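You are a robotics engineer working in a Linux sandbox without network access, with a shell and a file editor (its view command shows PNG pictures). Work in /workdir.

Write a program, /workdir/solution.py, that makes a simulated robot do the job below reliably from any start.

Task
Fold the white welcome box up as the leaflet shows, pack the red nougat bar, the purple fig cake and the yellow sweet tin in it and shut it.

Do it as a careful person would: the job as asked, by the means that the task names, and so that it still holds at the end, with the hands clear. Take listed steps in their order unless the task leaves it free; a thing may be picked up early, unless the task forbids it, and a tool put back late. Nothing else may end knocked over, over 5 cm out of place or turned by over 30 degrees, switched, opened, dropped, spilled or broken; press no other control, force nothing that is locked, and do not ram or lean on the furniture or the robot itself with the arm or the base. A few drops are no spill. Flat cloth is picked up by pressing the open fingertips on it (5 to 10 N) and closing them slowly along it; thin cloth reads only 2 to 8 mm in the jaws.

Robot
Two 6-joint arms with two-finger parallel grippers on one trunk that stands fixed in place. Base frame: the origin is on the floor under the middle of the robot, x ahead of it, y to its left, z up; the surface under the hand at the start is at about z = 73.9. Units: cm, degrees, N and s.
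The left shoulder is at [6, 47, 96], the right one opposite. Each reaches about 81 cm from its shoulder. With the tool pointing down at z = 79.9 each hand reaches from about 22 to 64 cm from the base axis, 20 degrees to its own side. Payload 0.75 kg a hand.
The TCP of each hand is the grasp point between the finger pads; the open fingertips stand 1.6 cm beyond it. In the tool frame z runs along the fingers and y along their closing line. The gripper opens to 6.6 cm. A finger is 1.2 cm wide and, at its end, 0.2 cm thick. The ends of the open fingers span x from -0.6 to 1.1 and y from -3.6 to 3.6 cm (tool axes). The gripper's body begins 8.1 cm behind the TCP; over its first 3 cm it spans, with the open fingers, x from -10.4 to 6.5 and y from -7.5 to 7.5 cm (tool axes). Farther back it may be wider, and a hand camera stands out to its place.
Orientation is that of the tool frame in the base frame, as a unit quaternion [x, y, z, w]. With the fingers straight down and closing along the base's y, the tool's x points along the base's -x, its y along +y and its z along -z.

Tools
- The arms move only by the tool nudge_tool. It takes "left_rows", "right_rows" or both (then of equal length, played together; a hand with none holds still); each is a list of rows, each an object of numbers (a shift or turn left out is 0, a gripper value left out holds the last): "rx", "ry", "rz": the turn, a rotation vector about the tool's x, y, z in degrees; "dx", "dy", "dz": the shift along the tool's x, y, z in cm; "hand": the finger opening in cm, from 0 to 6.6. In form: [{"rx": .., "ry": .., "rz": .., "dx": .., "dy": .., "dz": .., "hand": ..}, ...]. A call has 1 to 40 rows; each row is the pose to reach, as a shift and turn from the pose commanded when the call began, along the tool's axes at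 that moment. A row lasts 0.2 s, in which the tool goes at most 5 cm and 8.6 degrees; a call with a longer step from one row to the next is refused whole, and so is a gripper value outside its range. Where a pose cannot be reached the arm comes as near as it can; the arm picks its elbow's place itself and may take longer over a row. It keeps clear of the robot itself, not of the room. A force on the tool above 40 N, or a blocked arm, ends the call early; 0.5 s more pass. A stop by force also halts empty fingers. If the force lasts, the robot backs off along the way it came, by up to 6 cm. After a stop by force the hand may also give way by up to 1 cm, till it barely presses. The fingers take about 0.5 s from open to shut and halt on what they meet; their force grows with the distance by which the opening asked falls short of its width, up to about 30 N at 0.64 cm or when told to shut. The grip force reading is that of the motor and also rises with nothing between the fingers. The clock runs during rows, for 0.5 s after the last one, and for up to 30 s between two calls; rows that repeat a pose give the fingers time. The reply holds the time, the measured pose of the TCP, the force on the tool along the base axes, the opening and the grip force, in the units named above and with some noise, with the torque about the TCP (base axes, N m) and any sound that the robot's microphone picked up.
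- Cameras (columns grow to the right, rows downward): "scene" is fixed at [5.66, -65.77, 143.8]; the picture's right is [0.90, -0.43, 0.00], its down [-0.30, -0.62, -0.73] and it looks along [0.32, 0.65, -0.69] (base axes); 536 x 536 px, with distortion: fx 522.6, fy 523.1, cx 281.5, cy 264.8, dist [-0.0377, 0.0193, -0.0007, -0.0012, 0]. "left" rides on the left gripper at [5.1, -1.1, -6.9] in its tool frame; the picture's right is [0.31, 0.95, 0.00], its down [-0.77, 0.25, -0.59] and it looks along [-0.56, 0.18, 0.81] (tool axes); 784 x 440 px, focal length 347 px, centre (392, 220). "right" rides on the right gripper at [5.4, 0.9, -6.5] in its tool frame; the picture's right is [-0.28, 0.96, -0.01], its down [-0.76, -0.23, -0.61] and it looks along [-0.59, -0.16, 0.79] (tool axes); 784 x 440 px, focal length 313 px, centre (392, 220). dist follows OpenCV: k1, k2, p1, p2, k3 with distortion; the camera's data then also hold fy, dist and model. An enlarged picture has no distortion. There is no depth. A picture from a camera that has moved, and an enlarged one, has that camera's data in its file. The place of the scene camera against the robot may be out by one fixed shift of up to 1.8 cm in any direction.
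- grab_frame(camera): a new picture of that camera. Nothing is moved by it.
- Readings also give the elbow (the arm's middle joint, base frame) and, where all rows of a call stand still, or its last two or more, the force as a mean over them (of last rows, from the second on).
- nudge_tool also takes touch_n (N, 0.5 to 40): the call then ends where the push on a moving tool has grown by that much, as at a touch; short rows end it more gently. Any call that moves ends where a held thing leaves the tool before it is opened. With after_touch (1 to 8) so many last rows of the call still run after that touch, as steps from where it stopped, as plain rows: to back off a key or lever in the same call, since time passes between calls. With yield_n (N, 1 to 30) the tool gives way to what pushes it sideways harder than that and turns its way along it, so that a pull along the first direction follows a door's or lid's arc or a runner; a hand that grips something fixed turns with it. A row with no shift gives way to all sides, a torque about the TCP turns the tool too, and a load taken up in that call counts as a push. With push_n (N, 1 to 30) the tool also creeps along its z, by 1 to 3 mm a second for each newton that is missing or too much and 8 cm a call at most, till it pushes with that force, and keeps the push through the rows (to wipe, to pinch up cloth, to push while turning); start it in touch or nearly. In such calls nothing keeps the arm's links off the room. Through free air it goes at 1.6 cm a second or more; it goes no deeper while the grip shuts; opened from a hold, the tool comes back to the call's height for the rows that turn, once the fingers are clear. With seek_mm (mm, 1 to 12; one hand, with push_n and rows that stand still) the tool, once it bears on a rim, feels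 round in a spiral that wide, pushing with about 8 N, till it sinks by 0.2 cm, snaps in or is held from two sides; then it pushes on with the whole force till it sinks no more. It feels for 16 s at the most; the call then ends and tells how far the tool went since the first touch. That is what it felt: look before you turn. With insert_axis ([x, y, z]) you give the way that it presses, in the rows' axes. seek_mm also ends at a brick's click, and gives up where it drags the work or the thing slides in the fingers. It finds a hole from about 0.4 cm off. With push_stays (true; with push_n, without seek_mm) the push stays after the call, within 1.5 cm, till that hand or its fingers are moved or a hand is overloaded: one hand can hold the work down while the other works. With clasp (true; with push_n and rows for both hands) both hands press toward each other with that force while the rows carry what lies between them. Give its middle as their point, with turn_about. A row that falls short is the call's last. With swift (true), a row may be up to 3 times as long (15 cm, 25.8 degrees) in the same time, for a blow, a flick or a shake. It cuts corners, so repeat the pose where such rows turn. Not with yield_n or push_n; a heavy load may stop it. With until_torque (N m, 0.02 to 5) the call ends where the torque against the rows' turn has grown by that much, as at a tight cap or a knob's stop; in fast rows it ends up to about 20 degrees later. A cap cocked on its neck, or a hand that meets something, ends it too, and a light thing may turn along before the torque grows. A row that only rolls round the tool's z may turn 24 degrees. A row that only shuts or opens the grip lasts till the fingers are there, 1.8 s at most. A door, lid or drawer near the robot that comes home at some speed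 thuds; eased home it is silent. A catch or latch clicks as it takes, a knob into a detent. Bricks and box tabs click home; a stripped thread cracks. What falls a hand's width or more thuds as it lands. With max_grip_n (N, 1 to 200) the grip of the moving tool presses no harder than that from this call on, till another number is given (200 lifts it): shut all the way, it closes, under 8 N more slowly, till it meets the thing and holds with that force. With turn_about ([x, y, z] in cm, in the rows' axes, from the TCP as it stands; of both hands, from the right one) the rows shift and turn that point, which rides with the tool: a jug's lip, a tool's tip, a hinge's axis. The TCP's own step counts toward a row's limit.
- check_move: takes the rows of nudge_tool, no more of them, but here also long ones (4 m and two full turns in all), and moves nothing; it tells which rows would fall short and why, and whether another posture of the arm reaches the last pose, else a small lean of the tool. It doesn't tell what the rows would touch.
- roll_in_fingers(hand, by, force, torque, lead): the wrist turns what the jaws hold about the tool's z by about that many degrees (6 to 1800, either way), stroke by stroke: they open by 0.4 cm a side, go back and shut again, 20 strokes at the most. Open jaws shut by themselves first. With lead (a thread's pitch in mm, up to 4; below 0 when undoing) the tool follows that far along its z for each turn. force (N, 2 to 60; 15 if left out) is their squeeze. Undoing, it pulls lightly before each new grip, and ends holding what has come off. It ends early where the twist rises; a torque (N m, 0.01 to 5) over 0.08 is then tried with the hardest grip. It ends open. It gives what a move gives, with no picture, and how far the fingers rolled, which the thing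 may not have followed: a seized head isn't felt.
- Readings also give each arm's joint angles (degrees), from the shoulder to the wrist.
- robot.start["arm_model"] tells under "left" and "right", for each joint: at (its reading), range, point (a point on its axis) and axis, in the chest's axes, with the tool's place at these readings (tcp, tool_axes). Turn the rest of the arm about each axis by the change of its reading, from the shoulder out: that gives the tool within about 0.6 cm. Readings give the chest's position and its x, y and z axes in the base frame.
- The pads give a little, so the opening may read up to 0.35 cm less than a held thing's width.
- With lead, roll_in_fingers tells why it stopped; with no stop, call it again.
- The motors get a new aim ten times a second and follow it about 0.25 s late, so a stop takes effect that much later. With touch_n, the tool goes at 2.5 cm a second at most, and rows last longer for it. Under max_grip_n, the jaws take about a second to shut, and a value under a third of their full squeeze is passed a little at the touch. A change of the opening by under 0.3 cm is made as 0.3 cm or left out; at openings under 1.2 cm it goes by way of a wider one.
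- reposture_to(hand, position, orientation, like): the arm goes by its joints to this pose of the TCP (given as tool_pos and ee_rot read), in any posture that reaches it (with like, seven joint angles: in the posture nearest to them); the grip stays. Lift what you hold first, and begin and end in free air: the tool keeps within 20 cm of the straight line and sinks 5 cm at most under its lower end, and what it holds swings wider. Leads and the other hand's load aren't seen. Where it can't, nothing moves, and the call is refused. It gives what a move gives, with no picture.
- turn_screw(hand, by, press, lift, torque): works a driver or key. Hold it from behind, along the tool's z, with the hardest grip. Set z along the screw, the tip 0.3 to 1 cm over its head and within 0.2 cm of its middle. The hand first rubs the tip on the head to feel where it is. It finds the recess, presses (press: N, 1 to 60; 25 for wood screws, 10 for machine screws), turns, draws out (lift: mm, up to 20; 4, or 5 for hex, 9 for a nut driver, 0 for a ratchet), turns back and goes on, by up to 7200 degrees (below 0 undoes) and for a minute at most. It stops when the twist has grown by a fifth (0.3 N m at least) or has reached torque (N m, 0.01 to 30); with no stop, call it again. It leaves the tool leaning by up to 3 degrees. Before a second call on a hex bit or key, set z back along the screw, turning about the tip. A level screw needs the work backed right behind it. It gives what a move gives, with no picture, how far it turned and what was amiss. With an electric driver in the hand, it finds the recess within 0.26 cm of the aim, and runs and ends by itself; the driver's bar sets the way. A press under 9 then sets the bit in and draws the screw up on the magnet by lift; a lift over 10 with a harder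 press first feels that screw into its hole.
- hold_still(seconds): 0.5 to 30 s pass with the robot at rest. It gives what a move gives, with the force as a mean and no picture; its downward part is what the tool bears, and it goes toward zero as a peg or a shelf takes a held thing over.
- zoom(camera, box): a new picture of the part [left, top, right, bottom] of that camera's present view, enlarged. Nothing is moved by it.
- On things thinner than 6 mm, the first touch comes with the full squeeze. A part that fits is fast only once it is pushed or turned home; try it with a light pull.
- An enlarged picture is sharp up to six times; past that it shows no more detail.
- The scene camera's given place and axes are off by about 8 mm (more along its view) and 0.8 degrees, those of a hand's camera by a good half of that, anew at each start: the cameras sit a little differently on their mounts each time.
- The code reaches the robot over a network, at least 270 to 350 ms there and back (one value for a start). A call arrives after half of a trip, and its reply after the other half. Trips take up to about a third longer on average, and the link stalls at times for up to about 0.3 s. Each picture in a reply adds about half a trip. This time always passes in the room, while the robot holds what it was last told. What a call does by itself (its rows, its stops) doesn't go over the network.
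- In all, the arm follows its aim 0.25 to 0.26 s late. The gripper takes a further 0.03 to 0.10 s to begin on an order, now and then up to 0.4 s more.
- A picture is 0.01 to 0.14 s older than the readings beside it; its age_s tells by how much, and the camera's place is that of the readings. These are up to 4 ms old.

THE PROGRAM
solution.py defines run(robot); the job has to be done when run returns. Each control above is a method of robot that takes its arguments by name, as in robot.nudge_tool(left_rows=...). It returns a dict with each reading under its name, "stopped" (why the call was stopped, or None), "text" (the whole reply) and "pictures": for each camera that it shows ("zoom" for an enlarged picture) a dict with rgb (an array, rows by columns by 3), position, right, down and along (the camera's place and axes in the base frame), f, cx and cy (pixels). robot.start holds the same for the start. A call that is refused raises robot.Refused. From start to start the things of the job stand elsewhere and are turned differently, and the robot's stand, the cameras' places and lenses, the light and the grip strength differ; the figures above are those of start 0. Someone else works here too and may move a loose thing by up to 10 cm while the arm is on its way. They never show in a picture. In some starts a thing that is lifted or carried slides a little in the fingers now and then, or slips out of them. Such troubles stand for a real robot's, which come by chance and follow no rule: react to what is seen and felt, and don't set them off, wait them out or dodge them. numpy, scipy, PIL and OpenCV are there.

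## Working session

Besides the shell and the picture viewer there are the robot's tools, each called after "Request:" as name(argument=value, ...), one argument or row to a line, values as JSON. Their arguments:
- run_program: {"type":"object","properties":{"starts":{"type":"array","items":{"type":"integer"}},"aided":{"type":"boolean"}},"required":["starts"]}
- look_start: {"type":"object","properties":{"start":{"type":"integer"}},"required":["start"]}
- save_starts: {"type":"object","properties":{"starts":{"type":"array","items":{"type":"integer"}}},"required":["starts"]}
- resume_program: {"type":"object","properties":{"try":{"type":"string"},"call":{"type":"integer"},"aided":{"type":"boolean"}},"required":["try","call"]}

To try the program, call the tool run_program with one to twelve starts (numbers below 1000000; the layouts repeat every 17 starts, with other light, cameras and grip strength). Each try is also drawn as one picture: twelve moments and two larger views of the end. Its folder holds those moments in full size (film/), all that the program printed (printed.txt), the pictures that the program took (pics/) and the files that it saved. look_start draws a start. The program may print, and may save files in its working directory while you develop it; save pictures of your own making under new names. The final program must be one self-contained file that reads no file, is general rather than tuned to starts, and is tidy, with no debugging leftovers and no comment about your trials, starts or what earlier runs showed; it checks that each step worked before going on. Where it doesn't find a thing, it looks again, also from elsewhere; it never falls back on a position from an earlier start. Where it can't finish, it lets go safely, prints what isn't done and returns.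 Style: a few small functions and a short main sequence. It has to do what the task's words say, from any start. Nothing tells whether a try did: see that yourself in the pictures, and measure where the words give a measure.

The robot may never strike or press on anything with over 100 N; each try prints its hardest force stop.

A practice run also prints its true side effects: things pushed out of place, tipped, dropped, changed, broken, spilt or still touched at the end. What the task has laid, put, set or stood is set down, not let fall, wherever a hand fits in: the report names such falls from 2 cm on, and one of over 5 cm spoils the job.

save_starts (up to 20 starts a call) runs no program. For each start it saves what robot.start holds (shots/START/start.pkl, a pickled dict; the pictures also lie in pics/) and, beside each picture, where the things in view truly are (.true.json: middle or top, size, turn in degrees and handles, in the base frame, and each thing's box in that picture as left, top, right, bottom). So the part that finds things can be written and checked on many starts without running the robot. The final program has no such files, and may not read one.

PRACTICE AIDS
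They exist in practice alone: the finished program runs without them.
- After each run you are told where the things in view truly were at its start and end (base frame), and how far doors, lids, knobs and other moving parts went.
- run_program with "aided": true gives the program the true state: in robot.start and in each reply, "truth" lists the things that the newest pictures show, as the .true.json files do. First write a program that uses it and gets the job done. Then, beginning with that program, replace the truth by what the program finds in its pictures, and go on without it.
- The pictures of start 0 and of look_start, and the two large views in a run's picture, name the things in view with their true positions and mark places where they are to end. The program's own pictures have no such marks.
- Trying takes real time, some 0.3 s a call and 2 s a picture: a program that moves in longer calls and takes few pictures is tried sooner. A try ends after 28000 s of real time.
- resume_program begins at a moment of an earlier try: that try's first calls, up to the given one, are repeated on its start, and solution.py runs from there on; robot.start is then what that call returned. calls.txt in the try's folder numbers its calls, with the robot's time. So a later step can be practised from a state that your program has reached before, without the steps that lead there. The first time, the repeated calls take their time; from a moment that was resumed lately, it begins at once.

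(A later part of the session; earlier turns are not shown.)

View /workdir/my/scenes0.png

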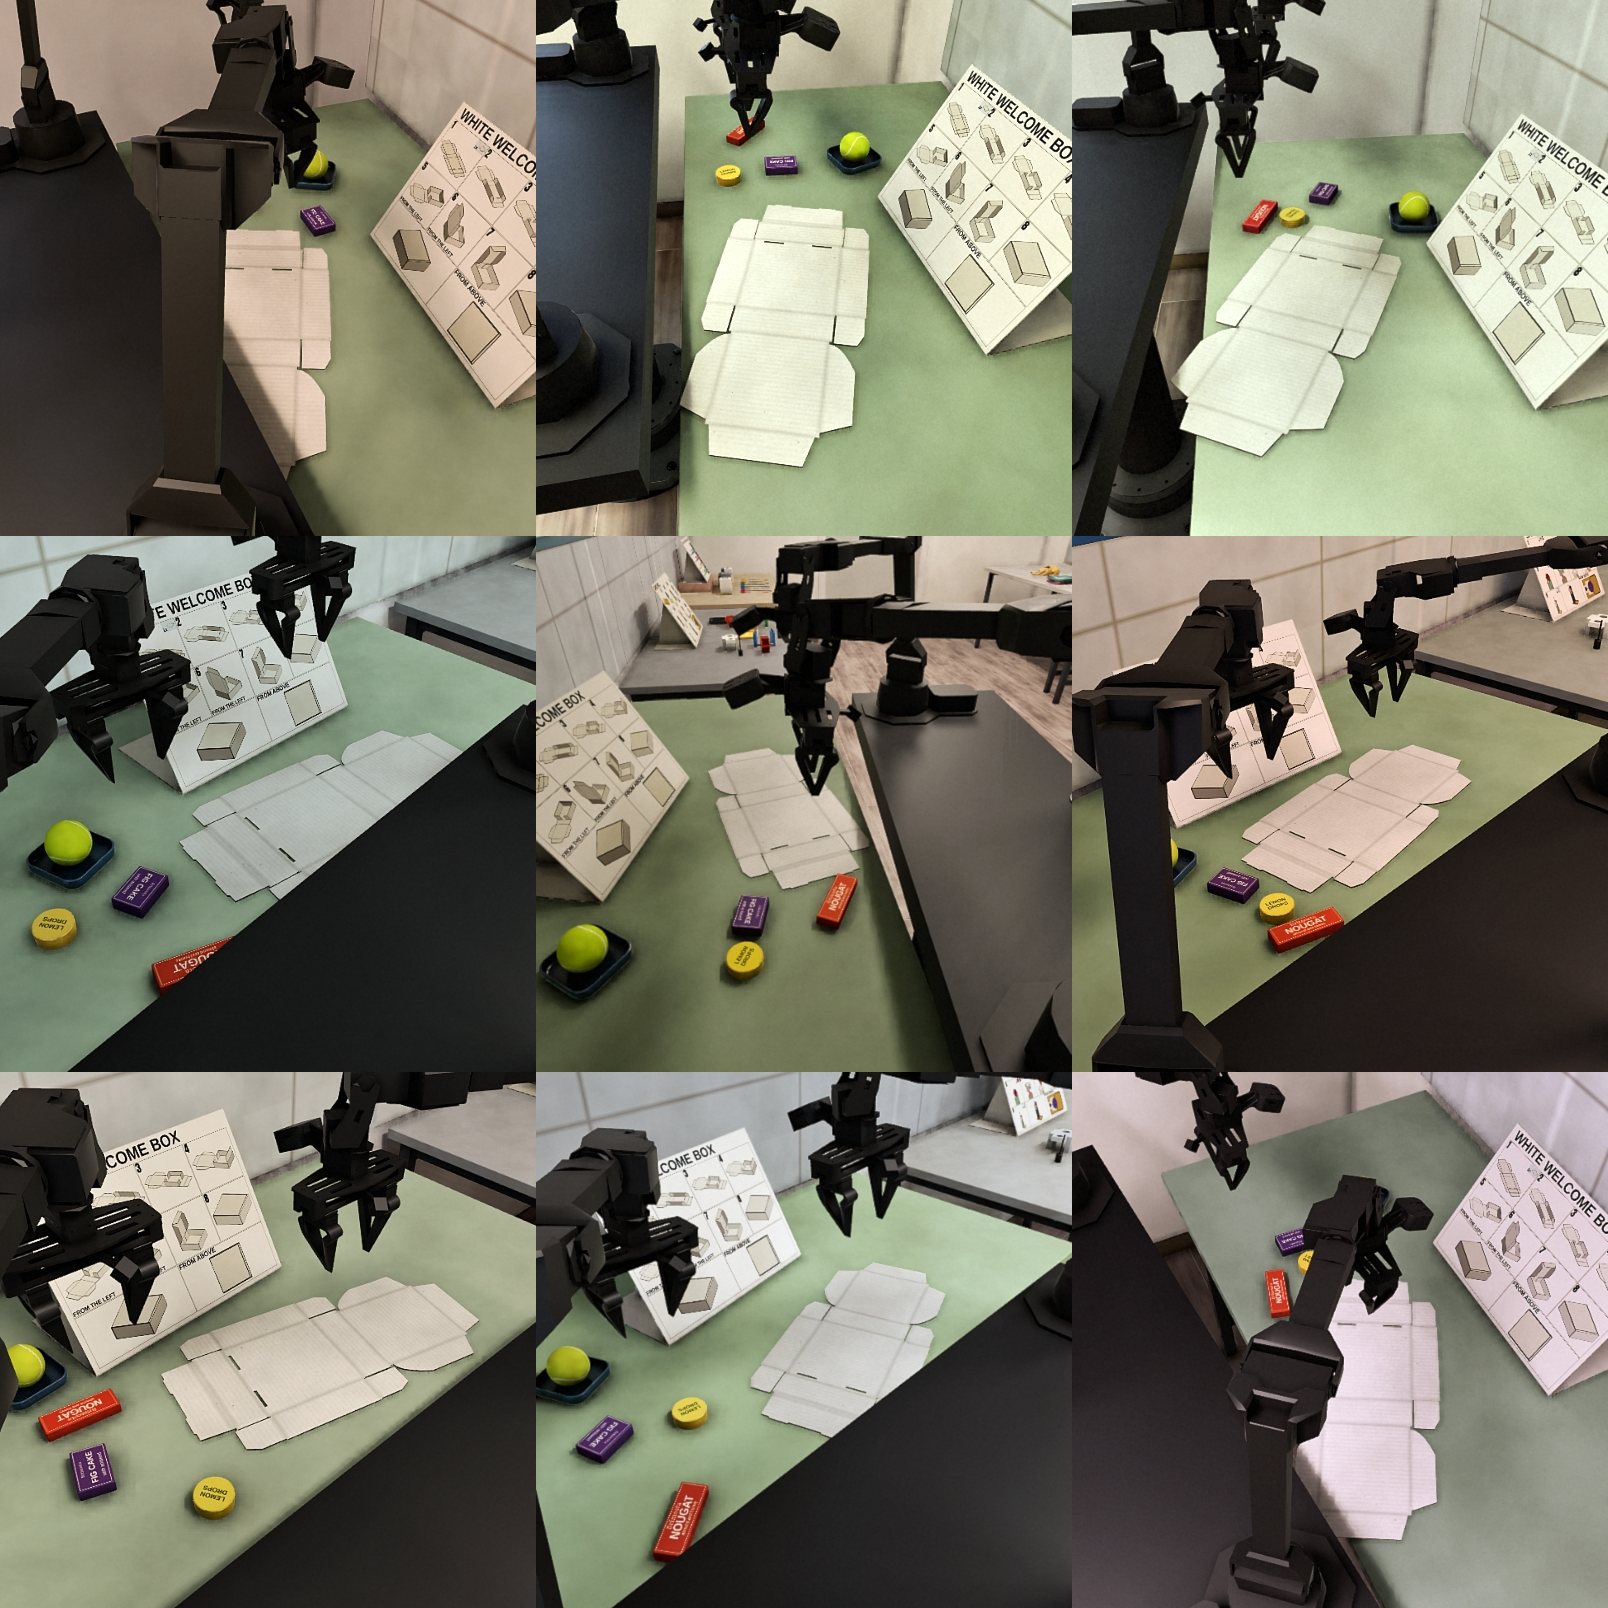

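View /workdir/my/scenes1.png

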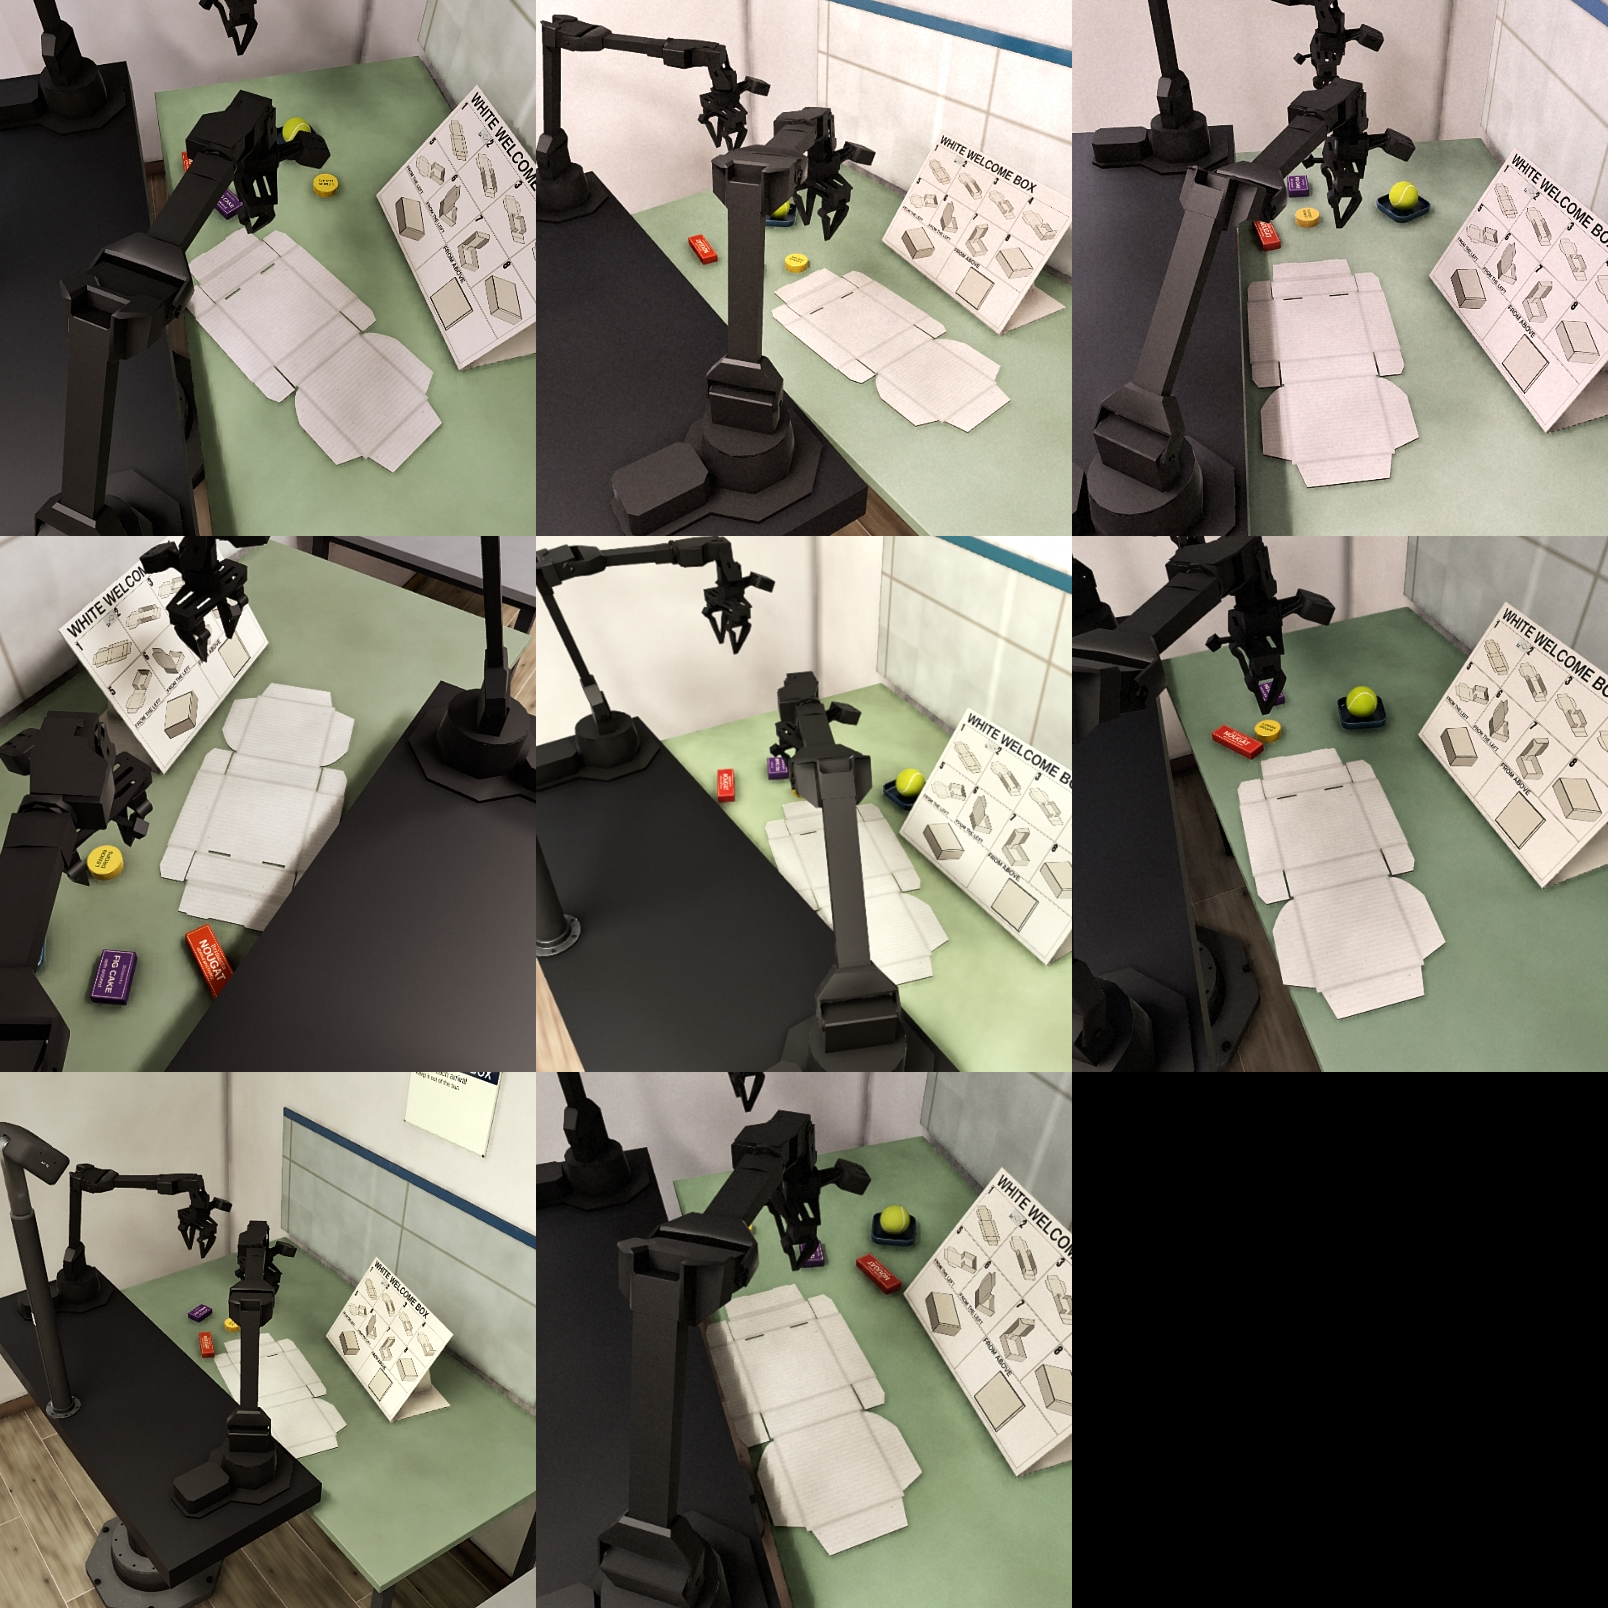

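```bash
cd /workdir && python3 -c "
import json,pickle
for i in range(17):
    T={}
    for c in ['scene','left','right']:
        for t in json.load(open(f'shots/{i}/pics/000_{c}.true.json'))['things']: T[t['name']]=t
    d=pickle.load(open(f'shots/{i}/start.pkl','rb'))
    print('=====',i,d['left_tool_pos'],d['right_tool_pos'],d['pictures']['scene']['position'],d['pictures']['scene']['along'],[d['pictures'][c]['f'] for c in d['pictures']])
    for n,t in T.items():
        if 'moves' in t: continue
        print('  ',n,t.get('centre',t.get('top')),t['size'],t['yaw'])
    print('   ',[n[18:] for n,t in T.items() if 'moves' in t])
"
```

```text
===== 0 [44.24, 32.46, 103.88] [34.47, -7.11, 100.66] [  5.66 -65.77 143.8 ] [ 0.3153  0.6534 -0.6883] [522.6, 313.0, 347.4]
   white welcome box [29.3, -5.9, 74.0] [16.3, 17.3, 0.3] 151.0
   white welcome box inside [29.2, -6.1, 74.2] [13.6, 13.6] 151.0
   purple fig cake [49.8, 8.0, 74.9] [7.0, 4.8, 2.0] -93.0
   yellow sweet tin [39.7, 20.4, 74.9] [5.4, 5.4, 2.0] 60.0
   tennis ball [57.2, 23.2, 77.6] [6.6, 6.6, 6.6] 145.0
   blue trinket dish [57.2, 23.2, 74.9] [10.0, 10.0, 2.0] -35.0
   box leaflet [64.1, -22.2, 87.2] [42.0, 19.3, 26.5] -98.0
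    ['left side', 'front wall', 'left front ear', 'wall top', 'back wall', 'left back ear', 'inner wall', 'lid', 'left lid wing']
===== 1 [34.55, 6.6, 98.69] [35.7, -21.65, 103.73] [ 28.8  -89.77 140.29] [ 0.1258  0.7329 -0.6687] [535.0, 306.8, 348.3]
   white welcome box [40.7, -24.0, 74.0] [16.3, 17.3, 0.3] 162.0
   red nougat bar [38.0, 25.9, 74.8] [11.0, 3.8, 1.9] -131.0
   white welcome box inside [40.7, -24.1, 74.1] [13.6, 13.6] 162.0
   purple fig cake [44.0, 9.7, 74.8] [7.0, 4.8, 2.0] 175.0
   yellow sweet tin [32.3, 7.5, 74.8] [5.4, 5.4, 2.0] 10.0
   tennis ball [60.6, 10.1, 77.5] [6.6, 6.6, 6.6] 108.0
   blue trinket dish [60.6, 10.1, 74.8] [10.0, 10.0, 2.0] -72.0
    ['right front ear', 'right side', 'inner wall', 'wall top', 'front wall', 'right back ear', 'back wall', 'left side', 'left front ear']
===== 2 [36.27, 20.8, 103.71] [32.6, -13.39, 100.42] [ 39.98 -83.95 132.8 ] [ 0.0693  0.8087 -0.5841] [519.8, 350.6, 360.9]
   white welcome box [43.4, -11.7, 73.8] [16.3, 17.3, 0.3] 155.0
   red nougat bar [33.3, 12.5, 74.6] [11.0, 3.8, 1.9] -111.0
   white welcome box inside [43.3, -11.8, 74.0] [13.6, 13.6] 155.0
   purple fig cake [47.6, 21.5, 74.7] [7.0, 4.8, 2.0] 66.0
   yellow sweet tin [40.0, 11.4, 74.7] [5.4, 5.4, 2.0] 51.0
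    ['right back ear', 'right side', 'back wall', 'right lid wing', 'right front ear', 'lid', 'front wall', 'left back ear', 'left side', 'wall top', 'left lid wing']
===== 3 [33.62, 10.65, 100.56] [31.51, -16.03, 106.74] [-18.29  45.09 143.01] [ 0.5432 -0.5822 -0.6049] [653.1, 342.8, 366.5]
   white welcome box [31.2, -18.4, 74.9] [16.3, 17.3, 0.3] 170.0
   red nougat bar [22.5, 12.9, 75.7] [11.0, 3.8, 1.9] 67.0
   white welcome box inside [31.2, -18.6, 75.1] [13.6, 13.6] 170.0
   purple fig cake [37.6, 10.1, 75.8] [7.0, 4.8, 2.0] 109.0
   yellow sweet tin [40.5, 21.8, 75.8] [5.4, 5.4, 2.0] 32.0
   tennis ball [50.6, 12.6, 78.5] [6.6, 6.6, 6.6] 104.0
   blue trinket dish [50.6, 12.6, 75.8] [10.0, 10.0, 2.0] -76.0
    ['inner wall', 'wall top', 'front wall', 'right front ear', 'right side', 'left side', 'left front ear', 'back wall', 'left back ear']
===== 4 [32.37, 14.06, 99.61] [32.95, -12.54, 102.74] [ 34.98  69.27 131.66] [-0.0312 -0.8183 -0.574 ] [452.5, 369.1, 372.4]
   white welcome box [36.8, -10.9, 73.6] [16.3, 17.3, 0.3] -161.0
   red nougat bar [28.2, 13.5, 74.4] [11.0, 3.8, 1.9] -113.0
   white welcome box inside [36.8, -11.1, 73.7] [13.6, 13.6] -161.0
   purple fig cake [42.7, 16.3, 74.4] [7.0, 4.8, 2.0] 82.0
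   yellow sweet tin [43.0, 25.1, 74.4] [5.4, 5.4, 2.0] -114.0
    ['inner wall', 'wall top', 'front wall', 'right side', 'left front ear', 'back wall', 'right back ear', 'right front ear', 'left side', 'left back ear', 'lid']
===== 5 [32.45, 13.95, 104.03] [40.19, -21.98, 97.83] [-30.34  65.81 148.35] [ 0.5781 -0.6192 -0.5313] [716.5, 366.0, 351.1]
   white welcome box [44.4, -16.1, 73.5] [16.3, 17.3, 0.3] -173.0
   red nougat bar [28.2, 9.2, 74.3] [11.0, 3.8, 1.9] -108.0
   white welcome box inside [44.4, -16.3, 73.7] [13.6, 13.6] -173.0
   purple fig cake [44.3, 10.0, 74.4] [7.0, 4.8, 2.0] 17.0
   yellow sweet tin [34.8, 9.1, 74.4] [5.4, 5.4, 2.0] -111.0
    ['back wall', 'right side', 'right back ear', 'left side', 'left back ear', 'front wall', 'right front ear', 'lid', 'right lid wing', 'wall top', 'left front ear']
===== 6 [36.52, 20.21, 104.65] [33.06, -12.13, 100.87] [ -9.55  38.45 144.21] [ 0.5486 -0.4963 -0.6728] [628.9, 305.4, 342.6]
   white welcome box [42.3, -12.9, 73.9] [16.3, 17.3, 0.3] 167.0
   red nougat bar [54.3, 18.1, 74.7] [11.0, 3.8, 1.9] 81.0
   white welcome box inside [42.3, -13.0, 74.0] [13.6, 13.6] 167.0
   purple fig cake [44.1, 22.0, 74.7] [7.0, 4.8, 2.0] -20.0
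   yellow sweet tin [30.1, 12.5, 74.7] [5.4, 5.4, 2.0] 32.0
    ['right side', 'right back ear', 'right front ear', 'back wall', 'front wall', 'wall top', 'left side', 'inner wall', 'right lid wing', 'left back ear', 'lid']
===== 7 [37.12, 19.1, 100.08] [27.35, -9.13, 106.55] [-17.87  46.46 139.56] [ 0.5633 -0.5676 -0.6004] [579.4, 345.7, 316.3]
   white welcome box [34.7, -16.9, 74.4] [16.3, 17.3, 0.3] -158.0
   red nougat bar [26.6, 24.7, 75.2] [11.0, 3.8, 1.9] -54.0
   white welcome box inside [34.8, -17.1, 74.6] [13.6, 13.6] -158.0
   purple fig cake [46.5, 24.4, 75.3] [7.0, 4.8, 2.0] 109.0
   yellow sweet tin [42.1, 12.2, 75.3] [5.4, 5.4, 2.0] 78.0
   tennis ball [62.9, 21.1, 78.0] [6.6, 6.6, 6.6] 116.0
   blue trinket dish [62.9, 21.1, 75.3] [10.0, 10.0, 2.0] -64.0
    ['front wall', 'wall top', 'inner wall', 'left front ear', 'right side', 'left side', 'back wall', 'right back ear', 'left back ear']
===== 8 [31.69, 15.69, 103.92] [37.18, -18.74, 102.57] [ 1.1000e-01 -7.2380e+01  1.8549e+02] [ 0.2987  0.4776 -0.8262] [686.1, 371.8, 341.7]
   white welcome box [42.2, -15.2, 74.9] [16.3, 17.3, 0.3] 146.0
   red nougat bar [35.0, 7.5, 75.7] [11.0, 3.8, 1.9] 68.0
   white welcome box inside [42.1, -15.3, 75.1] [13.6, 13.6] 146.0
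   purple fig cake [44.7, 17.9, 75.8] [7.0, 4.8, 2.0] 172.0
   yellow sweet tin [44.7, 10.7, 75.8] [5.4, 5.4, 2.0] -64.0
    ['back wall', 'right side', 'left side', 'left back ear', 'lid', 'front wall', 'right lid wing', 'right front ear', 'wall top', 'left lid wing', 'left front ear']
===== 9 [40.76, 32.06, 104.01] [34.75, -5.12, 97.63] [ 23.59 -59.95 165.74] [ 0.1294  0.5535 -0.8228] [540.5, 303.2, 299.3]
   white welcome box [38.2, -10.7, 74.1] [16.3, 17.3, 0.3] -153.0
   red nougat bar [28.1, 28.4, 74.9] [11.0, 3.8, 1.9] -92.0
   white welcome box inside [38.3, -10.8, 74.3] [13.6, 13.6] -153.0
   purple fig cake [33.6, 17.0, 75.0] [7.0, 4.8, 2.0] -64.0
   yellow sweet tin [55.9, 16.6, 75.0] [5.4, 5.4, 2.0] 165.0
   tennis ball [53.4, 31.9, 77.7] [6.6, 6.6, 6.6] 104.0
    ['front wall', 'wall top', 'inner wall', 'right front ear', 'right side', 'left front ear', 'left side', 'back wall', 'right back ear', 'left back ear']
===== 10 [37.45, 18.37, 101.44] [36.64, -19.94, 99.81] [ -20.59 -103.04  159.86] [ 0.436   0.6882 -0.5798] [643.5, 327.4, 325.8]
   white welcome box [46.7, -20.4, 73.2] [16.3, 17.3, 0.3] -174.0
   red nougat bar [31.2, 22.2, 74.0] [11.0, 3.8, 1.9] 84.0
   white welcome box inside [46.7, -20.5, 73.4] [13.6, 13.6] -174.0
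   purple fig cake [36.8, 7.0, 74.1] [7.0, 4.8, 2.0] 56.0
   yellow sweet tin [47.2, 4.3, 74.1] [5.4, 5.4, 2.0] 115.0
   tennis ball [55.6, 26.6, 76.8] [6.6, 6.6, 6.6] 52.0
   blue trinket dish [55.6, 26.6, 74.1] [10.0, 10.0, 2.0] -128.0
    ['right side', 'right front ear', 'right back ear', 'front wall', 'wall top', 'back wall', 'inner wall', 'left side', 'left front ear']
===== 11 [37.55, 34.01, 101.69] [35.07, -2.66, 97.38] [  20.95 -100.47  159.53] [ 0.1113  0.7743 -0.6229] [692.3, 305.4, 339.8]
   white welcome box [31.9, -5.5, 73.8] [16.3, 17.3, 0.3] -180.0
   red nougat bar [23.4, 24.8, 74.6] [11.0, 3.8, 1.9] -79.0
   white welcome box inside [31.9, -5.7, 74.0] [13.6, 13.6] -180.0
   purple fig cake [32.1, 43.4, 74.7] [7.0, 4.8, 2.0] -91.0
   yellow sweet tin [33.0, 29.5, 74.7] [5.4, 5.4, 2.0] 93.0
   tennis ball [55.2, 31.5, 77.4] [6.6, 6.6, 6.6] 118.0
    ['left side', 'front wall', 'left front ear', 'wall top', 'back wall', 'right side', 'left back ear', 'inner wall', 'right front ear', 'right back ear']
===== 12 [34.46, 7.04, 97.72] [47.64, -33.94, 96.86] [ -3.84  30.45 158.82] [ 0.348  -0.5378 -0.7679] [629.8, 303.7, 368.8]
   white welcome box [32.3, -22.4, 73.5] [16.3, 17.3, 0.3] -161.0
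   red nougat bar [23.7, 2.5, 74.3] [11.0, 3.8, 1.9] 150.0
   white welcome box inside [32.3, -22.6, 73.6] [13.6, 13.6] -161.0
   purple fig cake [34.0, 11.5, 74.3] [7.0, 4.8, 2.0] 117.0
   yellow sweet tin [47.8, -2.0, 74.3] [5.4, 5.4, 2.0] -72.0
   box leaflet [63.9, -41.5, 86.6] [42.0, 19.3, 26.5] -84.0
   tennis ball [49.9, 16.0, 77.0] [6.6, 6.6, 6.6] 43.0
   blue trinket dish [49.9, 16.0, 74.3] [10.0, 10.0, 2.0] -137.0
    ['left back ear', 'left lid wing', 'back wall', 'lid', 'left side', 'inner wall', 'left front ear', 'wall top']
===== 13 [35.67, 41.97, 105.31] [28.66, 0.37, 94.47] [-24.51 -84.95 167.76] [ 0.4336  0.6555 -0.6183] [669.3, 308.9, 327.2]
   white welcome box [35.5, -1.2, 74.3] [16.3, 17.3, 0.3] 162.0
   red nougat bar [27.0, 32.7, 75.1] [11.0, 3.8, 1.9] -117.0
   white welcome box inside [35.5, -1.4, 74.4] [13.6, 13.6] 162.0
   purple fig cake [40.6, 32.0, 75.1] [7.0, 4.8, 2.0] 62.0
   yellow sweet tin [41.3, 21.5, 75.1] [5.4, 5.4, 2.0] -151.0
    ['right side', 'right back ear', 'right front ear', 'back wall', 'front wall', 'wall top', 'left side', 'inner wall', 'left back ear', 'left front ear', 'right lid wing']
===== 14 [30.4, 18.1, 107.62] [34.44, -7.09, 99.71] [ 25.8  -74.57 146.13] [ 0.2069  0.6563 -0.7255] [528.0, 295.9, 326.6]
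   white welcome box [41.1, -13.3, 74.9] [16.3, 17.3, 0.3] 177.0
   red nougat bar [31.3, 13.0, 75.7] [11.0, 3.8, 1.9] -54.0
   white welcome box inside [41.1, -13.5, 75.1] [13.6, 13.6] 177.0
   purple fig cake [41.3, 27.5, 75.8] [7.0, 4.8, 2.0] -84.0
   yellow sweet tin [38.0, 14.3, 75.8] [5.4, 5.4, 2.0] -48.0
    ['right front ear', 'right side', 'front wall', 'wall top', 'inner wall', 'right back ear', 'back wall', 'left front ear', 'left side', 'left back ear', 'right lid wing']
===== 15 [32.08, 14.88, 106.64] [32.62, -13.31, 105.42] [ -64.96 -146.48  216.67] [ 0.4633  0.6421 -0.6108] [738.2, 297.5, 362.8]
   white welcome box [37.6, -12.7, 75.0] [16.3, 17.3, 0.3] 165.0
   red nougat bar [30.0, 9.6, 75.8] [11.0, 3.8, 1.9] -117.0
   white welcome box inside [37.5, -12.8, 75.1] [13.6, 13.6] 165.0
   purple fig cake [37.6, 25.2, 75.8] [7.0, 4.8, 2.0] 17.0
   yellow sweet tin [42.6, 13.4, 75.8] [5.4, 5.4, 2.0] -154.0
    ['right side', 'back wall', 'right back ear', 'front wall', 'right front ear', 'left side', 'wall top', 'left back ear', 'inner wall', 'lid', 'left front ear']
===== 16 [36.34, 26.01, 108.1] [34.54, -6.43, 97.46] [ 15.21 -68.15 151.47] [ 0.2345  0.6333 -0.7375] [531.4, 321.4, 359.7]
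   white welcome box [31.9, -10.9, 75.1] [16.3, 17.3, 0.3] -179.0
   red nougat bar [56.6, 4.9, 75.9] [11.0, 3.8, 1.9] 102.0
   white welcome box inside [31.9, -11.0, 75.2] [13.6, 13.6] -179.0
   purple fig cake [45.5, 15.8, 75.9] [7.0, 4.8, 2.0] 77.0
   yellow sweet tin [33.1, 29.1, 75.9] [5.4, 5.4, 2.0] -43.0
    ['front wall', 'left side', 'wall top', 'left front ear', 'inner wall', 'right side', 'right front ear', 'back wall', 'left back ear', 'right back ear', 'lid']
```

```bash
cd /workdir && cat > solution.py <<'EOF'
import numpy as np, json, pickle
from PIL import Image
def run(robot):
    print([m for m in dir(robot) if not m.startswith('_')])
    print(robot.start.keys())
    print(json.dumps(robot.start.get('truth')))
    for i,b in enumerate([[335,130,536,335],[370,135,470,235],[435,165,535,265],[340,190,440,290],[410,225,510,325],[225,220,485,480]]):
        r=robot.zoom(camera='scene',box=b)
        print(r.keys(), r['text'])
        print({k:(v if k!='rgb' else v.shape) for k,v in r['pictures']['zoom'].items()})
        print(json.dumps(r.get('truth')))
EOF
```

```text
(no output)
```

Request:
run_program(
  starts=[10],
  aided=true,
)

```text
start 10: the program ran to its end; ended at 3 s after 6 calls; force stops 0; side effects: none; picture: runs/002_start10/film.png
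truly, at the start (base frame, cm): white welcome box middle [46.7, -20.4, 73.2], turned -174.0 degrees; red nougat bar middle [31.2, 22.2, 74.0], turned 84.0 degrees; white welcome box inside top [46.7, -20.5, 73.4], turned -174.0 degrees; purple fig cake middle [36.8, 7.0, 74.1], turned 56.0 degrees; yellow sweet tin middle [47.2, 4.3, 74.1], turned 115.0 degrees; white welcome box right side middle [36.0, -21.5, 73.2], turned to -0.0 degrees (shut 90.0, open 0.0); white welcome box right front ear middle [34.9, -10.3, 73.2], turned to -0.0 degrees (shut 90.0, open 0.0); white welcome box right back ear middle [37.2, -32.6, 73.2], turned to 0.0 degrees (shut 90.0, open 0.0); white welcome box front wall middle [45.6, -9.2, 73.2], turned to -0.0 degrees (shut 90.0, open 0.0); white welcome box wall top middle [45.3, -6.3, 73.2], turned to -0.0 degrees (shut 90.0, open 0.0); white welcome box back wall middle [47.9, -31.5, 73.2], turned to -0.0 degrees (shut 90.0, open 0.0); tennis ball middle [55.6, 26.6, 76.8], turned 52.0 degrees; white welcome box inner wall middle [45.0, -3.5, 73.2], turned to -0.0 degrees (shut 90.0, open 0.0); white welcome box left side middle [57.4, -19.3, 73.2], turned to -0.0 degrees (shut 90.0, open 0.0); blue trinket dish middle [55.6, 26.6, 74.1], turned -128.0 degrees; white welcome box left front ear middle [56.2, -8.1, 73.2], turned to -0.0 degrees (shut 90.0, open 0.0)
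truly, at the end (base frame, cm): white welcome box middle [46.7, -20.4, 73.2], turned -174.0 degrees; red nougat bar middle [31.2, 22.2, 74.0], turned 84.0 degrees; white welcome box inside top [46.7, -20.5, 73.4], turned -174.0 degrees; purple fig cake middle [36.8, 7.0, 74.1], turned 56.0 degrees; yellow sweet tin middle [47.2, 4.3, 74.1], turned 115.0 degrees; white welcome box right side middle [36.0, -21.5, 73.2], turned to -0.0 degrees (shut 90.0, open 0.0); white welcome box right front ear middle [34.9, -10.3, 73.2], turned to -0.0 degrees (shut 90.0, open 0.0); white welcome box right back ear middle [37.2, -32.6, 73.2], turned to 0.0 degrees (shut 90.0, open 0.0); white welcome box front wall middle [45.6, -9.2, 73.2], turned to -0.0 degrees (shut 90.0, open 0.0); white welcome box wall top middle [45.3, -6.3, 73.2], turned to -0.0 degrees (shut 90.0, open 0.0); white welcome box back wall middle [47.9, -31.5, 73.2], turned to -0.0 degrees (shut 90.0, open 0.0); tennis ball middle [55.6, 26.6, 76.8], turned 52.0 degrees; white welcome box inner wall middle [45.0, -3.5, 73.2], turned to -0.0 degrees (shut 90.0, open 0.0); white welcome box left side middle [57.4, -19.3, 73.2], turned to -0.0 degrees (shut 90.0, open 0.0); blue trinket dish middle [55.6, 26.6, 74.1], turned -128.0 degrees; white welcome box left front ear middle [56.2, -8.1, 73.2], turned to -0.0 degrees (shut 90.0, open 0.0)
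truly, parts that move: white welcome box right side turns from 90 (shut) to 0 (open) degrees: -0 at the start, -0 to -0 on the way, -0 at the end; white welcome box right front ear turns from 90 (shut) to 0 (open) degrees: -0 at the start, -0 to -0 on the way, -0 at the end; white welcome box right back ear turns from 90 (shut) to 0 (open) degrees: 0 at the start, 0 to 0 on the way, 0 at the end; white welcome box front wall turns from 90 (shut) to 0 (open) degrees: -0 at the start, -0 to -0 on the way, -0 at the end; white welcome box wall top turns from 90 (shut) to 0 (open) degrees: -0 at the start, -0 to -0 on the way, -0 at the end; white welcome box back wall turns from 90 (shut) to 0 (open) degrees: -0 at the start, -0 to -0 on the way, -0 at the end; white welcome box inner wall turns from 90 (shut) to 0 (open) degrees: -0 at the start, -0 to -0 on the way, -0 at the end; white welcome box left side turns from 90 (shut) to 0 (open) degrees: -0 at the start, -0 to -0 on the way, -0 at the end
t": 0, "foot_top_z": [73.1, 75.0]}, {"name": "white welcome box inside", "top": [46.7, -20.5, 73.4], "size": [13.6, 13.6], "yaw": -174.0}, {"name": "purple fig cake", "centre": [36.8, 7.0, 74.1], "size": [7.0, 4.8, 2.0], "yaw": 56.0, "tilt": 0, "foot_top_z": [73.1, 75.1]}, {"name": "yellow sweet tin", "centre": [47.2, 4.3, 74.1], "size": [5.4, 5.4, 2.0], "yaw": 115.0, "tilt": 0, "foot_top_z": [73.1, 75.1]}, {"name": "white welcome box right side", "centre": [36.0, -21.5, 73.2], "moves": "turns", "axis": [-0.1, 0.99, 0.0], "pivot": [38.6, -21.2, 73.2], "now": -0.0, "shut_open": [90.0, 0.0]}, {"name": "white welcome box right front ear", "centre": [34.9, -10.3, 73.2], "handles": [[35.1, -8.0, 73.2]], "moves": "turns", "axis": [0.99, 0.1, 0.0], "pivot": [35.1, -13.2, 73.2], "now":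 -0.0, "shut_open": [90.0, 0.0]}, {"name": "white welcome box right back ear", "centre": [37.2, -32.6, 73.2], "handles": [[37.9, -34.7, 73.2]], "moves": "turns", "axis": [-0.99, -0.1, 0.0], "pivot": [36.8, -29.7, 73.2], "now": 0.0, "shut_open": [90.0, 0.0]}, {"name": "white welcome box front wall", "centre": [45.6, -9.2, 73.2], "moves": "turns", "axis": [0.99, 0.1, 0.0], "pivot": [45.8, -11.7, 73.2], "now": -0.0, "shut_open": [90.0, 0.0]}, {"name": "white welcome box wall top", "centre": [45.3, -6.3, 73.2], "moves": "turns", "axis": [0.99, 0.1, 0.0], "pivot": [45.3, -6.7, 73.2], "now": -0.0, "shut_open": [90.0, 0.0]}, {"name": "white welcome box back wall", "centre": [47.9, -31.5, 73.2], "moves": "turns", "axis": [-0.99, -0.1, 0.0], "pivot": [47.6, -29.0, 73.2], "now": -0.0, "shut_open": [90.0, 0.0]}, {"name": "tennis ball", "centre": [55.6, 26.6, 76.8], "size": [6.6, 6.6, 6.6], "yaw": 52.0, "tilt": 0, "foot_top_z": [73.5, 80.1]}, {"name": "white welcome box inner wall", "centre": [45.0, -3.5, 73.2], "handles": [[44.8, -1.8, 73.2]], "moves": "turns", "axis": [0.99, 0.1, 0.0], "pivot": [45.2, -6.0, 73.2], "now": -0.0, "shut_open": [90.0, 0.0]}, {"name": "white welcome box left side", "centre": [57.4, -19.3, 73.2], "moves": "turns", "axis": [0.1, -0.99, 0.0], "pivot": [54.8, -19.5, 73.2], "now": -0.0, "shut_open": [90.0, 0.0]}, {"name": "blue trinket dish", "centre": [55.6, 26.6, 74.1], "size": [10.0, 10.0, 2.0], "yaw": -128.0, "tilt": 0, "foot_top_z": [73.1, 75.1]}, {"name": "white welcome box left front ear", "centre": [56.2, -8.1, 73.2], "handles": [[54.9, -5.9, 73.2]], "moves": "turns", "axis": [0.99, 0.1, 0.0], "pivot": [56.6, -11.0, 73.2], "now": -0.0, "shut_open": [90.0, 0.0]}]
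```

```bash
cd /workdir && ls -R runs | head -60; cut -c1-600 runs/002_start10/printed.txt | head -12; cat runs/002_start10/calls.txt
```

```text
runs:
002_start10

runs/002_start10:
calls.txt
film
film.png
pics
printed.txt
solution.py

runs/002_start10/film:
00_0s.png
01_0s.png
02_0s.png
03_0s.png
04_0s.png
05_0s.png
06_3s.png
07_3s.png
08_3s.png
09_3s.png
10_3s.png
11_3s.png

runs/002_start10/pics:
000_left.json
000_left.png
000_right.json
000_right.png
000_scene.json
000_scene.png
001_zoom.json
001_zoom.png
002_zoom.json
002_zoom.png
003_zoom.json
003_zoom.png
004_zoom.json
004_zoom.png
005_zoom.json
005_zoom.png
006_zoom.json
006_zoom.png
['Refused', 'start']
dict_keys(['stopped', 'text', 'time', 'left_tool_pos', 'left_ee_rot', 'left_contact_force', 'left_torque', 'left_grip_width', 'left_grip_force', 'left_joint angles', 'left_elbow', 'right_tool_pos', 'right_ee_rot', 'right_contact_force', 'right_torque', 'right_grip_width', 'right_grip_force', 'right_joint angles', 'right_elbow', 'chest position', 'chest axes', 'truth', 'pictures', 'arm_model'])
[{"name": "white welcome box", "centre": [46.7, -20.4, 73.2], "size": [16.3, 17.3, 0.3], "yaw": -174.0, "tilt": 0, "foot_top_z": [73.1, 73.4]}, {"name": "red nougat bar", "centre": [31.2, 22.2, 74.0], "size": [11.0, 3.8, 1.9], "yaw": 84.0, "tilt": 0, "foot_top_z": [73.1, 75.0]}, {"name": "white welcome box inside", "top": [46.7, -20.5, 73.4], "size": [13.6, 13.6], "yaw": -174.0}, {"name": "purple fig cake", "centre": [36.8, 7.0, 74.1], "size": [7.0, 4.8, 2.0], "yaw": 56.0, "tilt": 0, "foot_top_z": [73.1, 75.1]}, {"name": "yellow sweet tin", "centre": [47.2, 4.3, 74.1], "size": [5.4, 5.4, 2.0],
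dict_keys(['stopped', 'text', '2.62 times; it has an f, cx and cy of its own', 'truth', 'pictures']) 2.62 times; it has an f, cx and cy of its own
{'position': array([ -20.59, -103.04,  159.86]), 'right': array([ 0.8447, -0.5352,  0.    ]), 'down': array([-0.3103, -0.4898, -0.8147]), 'along': array([ 0.436 ,  0.6882, -0.5798]), 'f': 1685.2, 'cx': -192.1, 'cy': 368.7, 'age_s': 0.109, 'rgb': (536, 536, 3)}
[{"name": "white welcome box", "centre": [46.7, -20.4, 73.2], "size": [16.3, 17.3, 0.3], "yaw": -174.0, "tilt": 0, "foot_top_z": [73.1, 73.4]}, {"name": "red nougat bar", "centre": [31.2, 22.2, 74.0], "size": [11.0, 3.8, 1.9], "yaw": 84.0, "tilt": 0, "foot_top_z": [73.1, 75.0]}, {"name": "white welcome box inside", "top": [46.7, -20.5, 73.4], "size": [13.6, 13.6], "yaw": -174.0}, {"name": "purple fig cake", "centre": [36.8, 7.0, 74.1], "size": [7.0, 4.8, 2.0], "yaw": 56.0, "tilt": 0, "foot_top_z": [73.1, 75.1]}, {"name": "yellow sweet tin", "centre": [47.2, 4.3, 74.1], "size": [5.4, 5.4, 2.0],
dict_keys(['stopped', 'text', '5.36 times; it has an f, cx and cy of its own', 'truth', 'pictures']) 5.36 times; it has an f, cx and cy of its own
{'position': array([ -20.59, -103.04,  159.86]), 'right': array([ 0.8447, -0.5352,  0.    ]), 'down': array([-0.3103, -0.4898, -0.8147]), 'along': array([ 0.436 ,  0.6882, -0.5798]), 'f': 3448.8, 'cx': -590.4, 'cy': 728.4, 'age_s': 0.114, 'rgb': (536, 536, 3)}
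[{"name": "white welcome box", "centre": [46.7, -20.4, 73.2], "size": [16.3, 17.3, 0.3], "yaw": -174.0, "tilt": 0, "foot_top_z": [73.1, 73.4]}, {"name": "red nougat bar", "centre": [31.2, 22.2, 74.0], "size": [11.0, 3.8, 1.9], "yaw": 84.0, "tilt": 0, "foot_top_z": [73.1, 75.0]}, {"name": "white welcome box inside", "top": [46.7, -20.5, 73.4], "size": [13.6, 13.6], "yaw": -174.0}, {"name": "purple fig cake", "centre": [36.8, 7.0, 74.1], "size": [7.0, 4.8, 2.0], "yaw": 56.0, "tilt": 0, "foot_top_z": [73.1, 75.1]}, {"name": "yellow sweet tin", "centre": [47.2, 4.3, 74.1], "size": [5.4, 5.4, 2.0],
dict_keys(['stopped', 'text', '5.36 times; it has an f, cx and cy of its own', 'truth', 'pictures']) 5.36 times; it has an f, cx and cy of its own
{'position': array([ -20.59, -103.04,  159.86]), 'right': array([ 0.8447, -0.5352,  0.    ]), 'down': array([-0.3103, -0.4898, -0.8147]), 'along': array([ 0.436 ,  0.6882, -0.5798]), 'f': 3448.8, 'cx': -938.9, 'cy': 567.7, 'age_s': 0.119, 'rgb': (536, 536, 3)}
[{"name": "white welcome box", "centre": [46.7, -20.4, 73.2], "size": [16.3, 17.3, 0.3], "yaw": -174.0, "tilt": 0, "foot_top_z": [73.1, 73.4]}, {"name": "red nougat bar", "centre": [31.2, 22.2, 74.0], "size": [11.0, 3.8, 1.9], "yaw": 84.0, "tilt": 0, "foot_top_z": [73.1, 75.0]}, {"name": "white welcome box inside", "top": [46.7, -20.5, 73.4], "size": [13.6, 13.6], "yaw": -174.0}, {"name": "purple fig cake", "centre": [36.8, 7.0, 74.1], "size": [7.0, 4.8, 2.0], "yaw": 56.0, "tilt": 0, "foot_top_z": [73.1, 75.1]}, {"name": "yellow sweet tin", "centre": [47.2, 4.3, 74.1], "size": [5.4, 5.4, 2.0],
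1 0.2 s zoom
2 0.8 s zoom
3 1.3 s zoom
4 1.9 s zoom
5 2.4 s zoom
6 2.9 s zoom
```

```bash
cd /workdir && cat > my/mont.py <<'EOF'
import sys
from PIL import Image, ImageDraw
out=sys.argv[1]; cols=int(sys.argv[2]); w=int(sys.argv[3]); fs=sys.argv[4:]
ims=[Image.open(f).convert('RGB') for f in fs]
ims=[i.resize((w,int(i.size[1]*w/i.size[0])),Image.LANCZOS) for i in ims]
h=max(i.size[1] for i in ims)
rows=(len(ims)+cols-1)//cols
W=Image.new('RGB',(w*cols,h*rows))
for j,i in enumerate(ims):
    d=ImageDraw.Draw(i); d.text((3,3),fs[j].split('/')[-1],fill=(255,0,0))
    W.paste(i,(w*(j%cols),h*(j//cols)))
W.save(out)
EOF
python3 my/mont.py my/m.png 3 536 runs/002_start10/pics/00[1-6]_zoom.png
```

```text
(no output)
```

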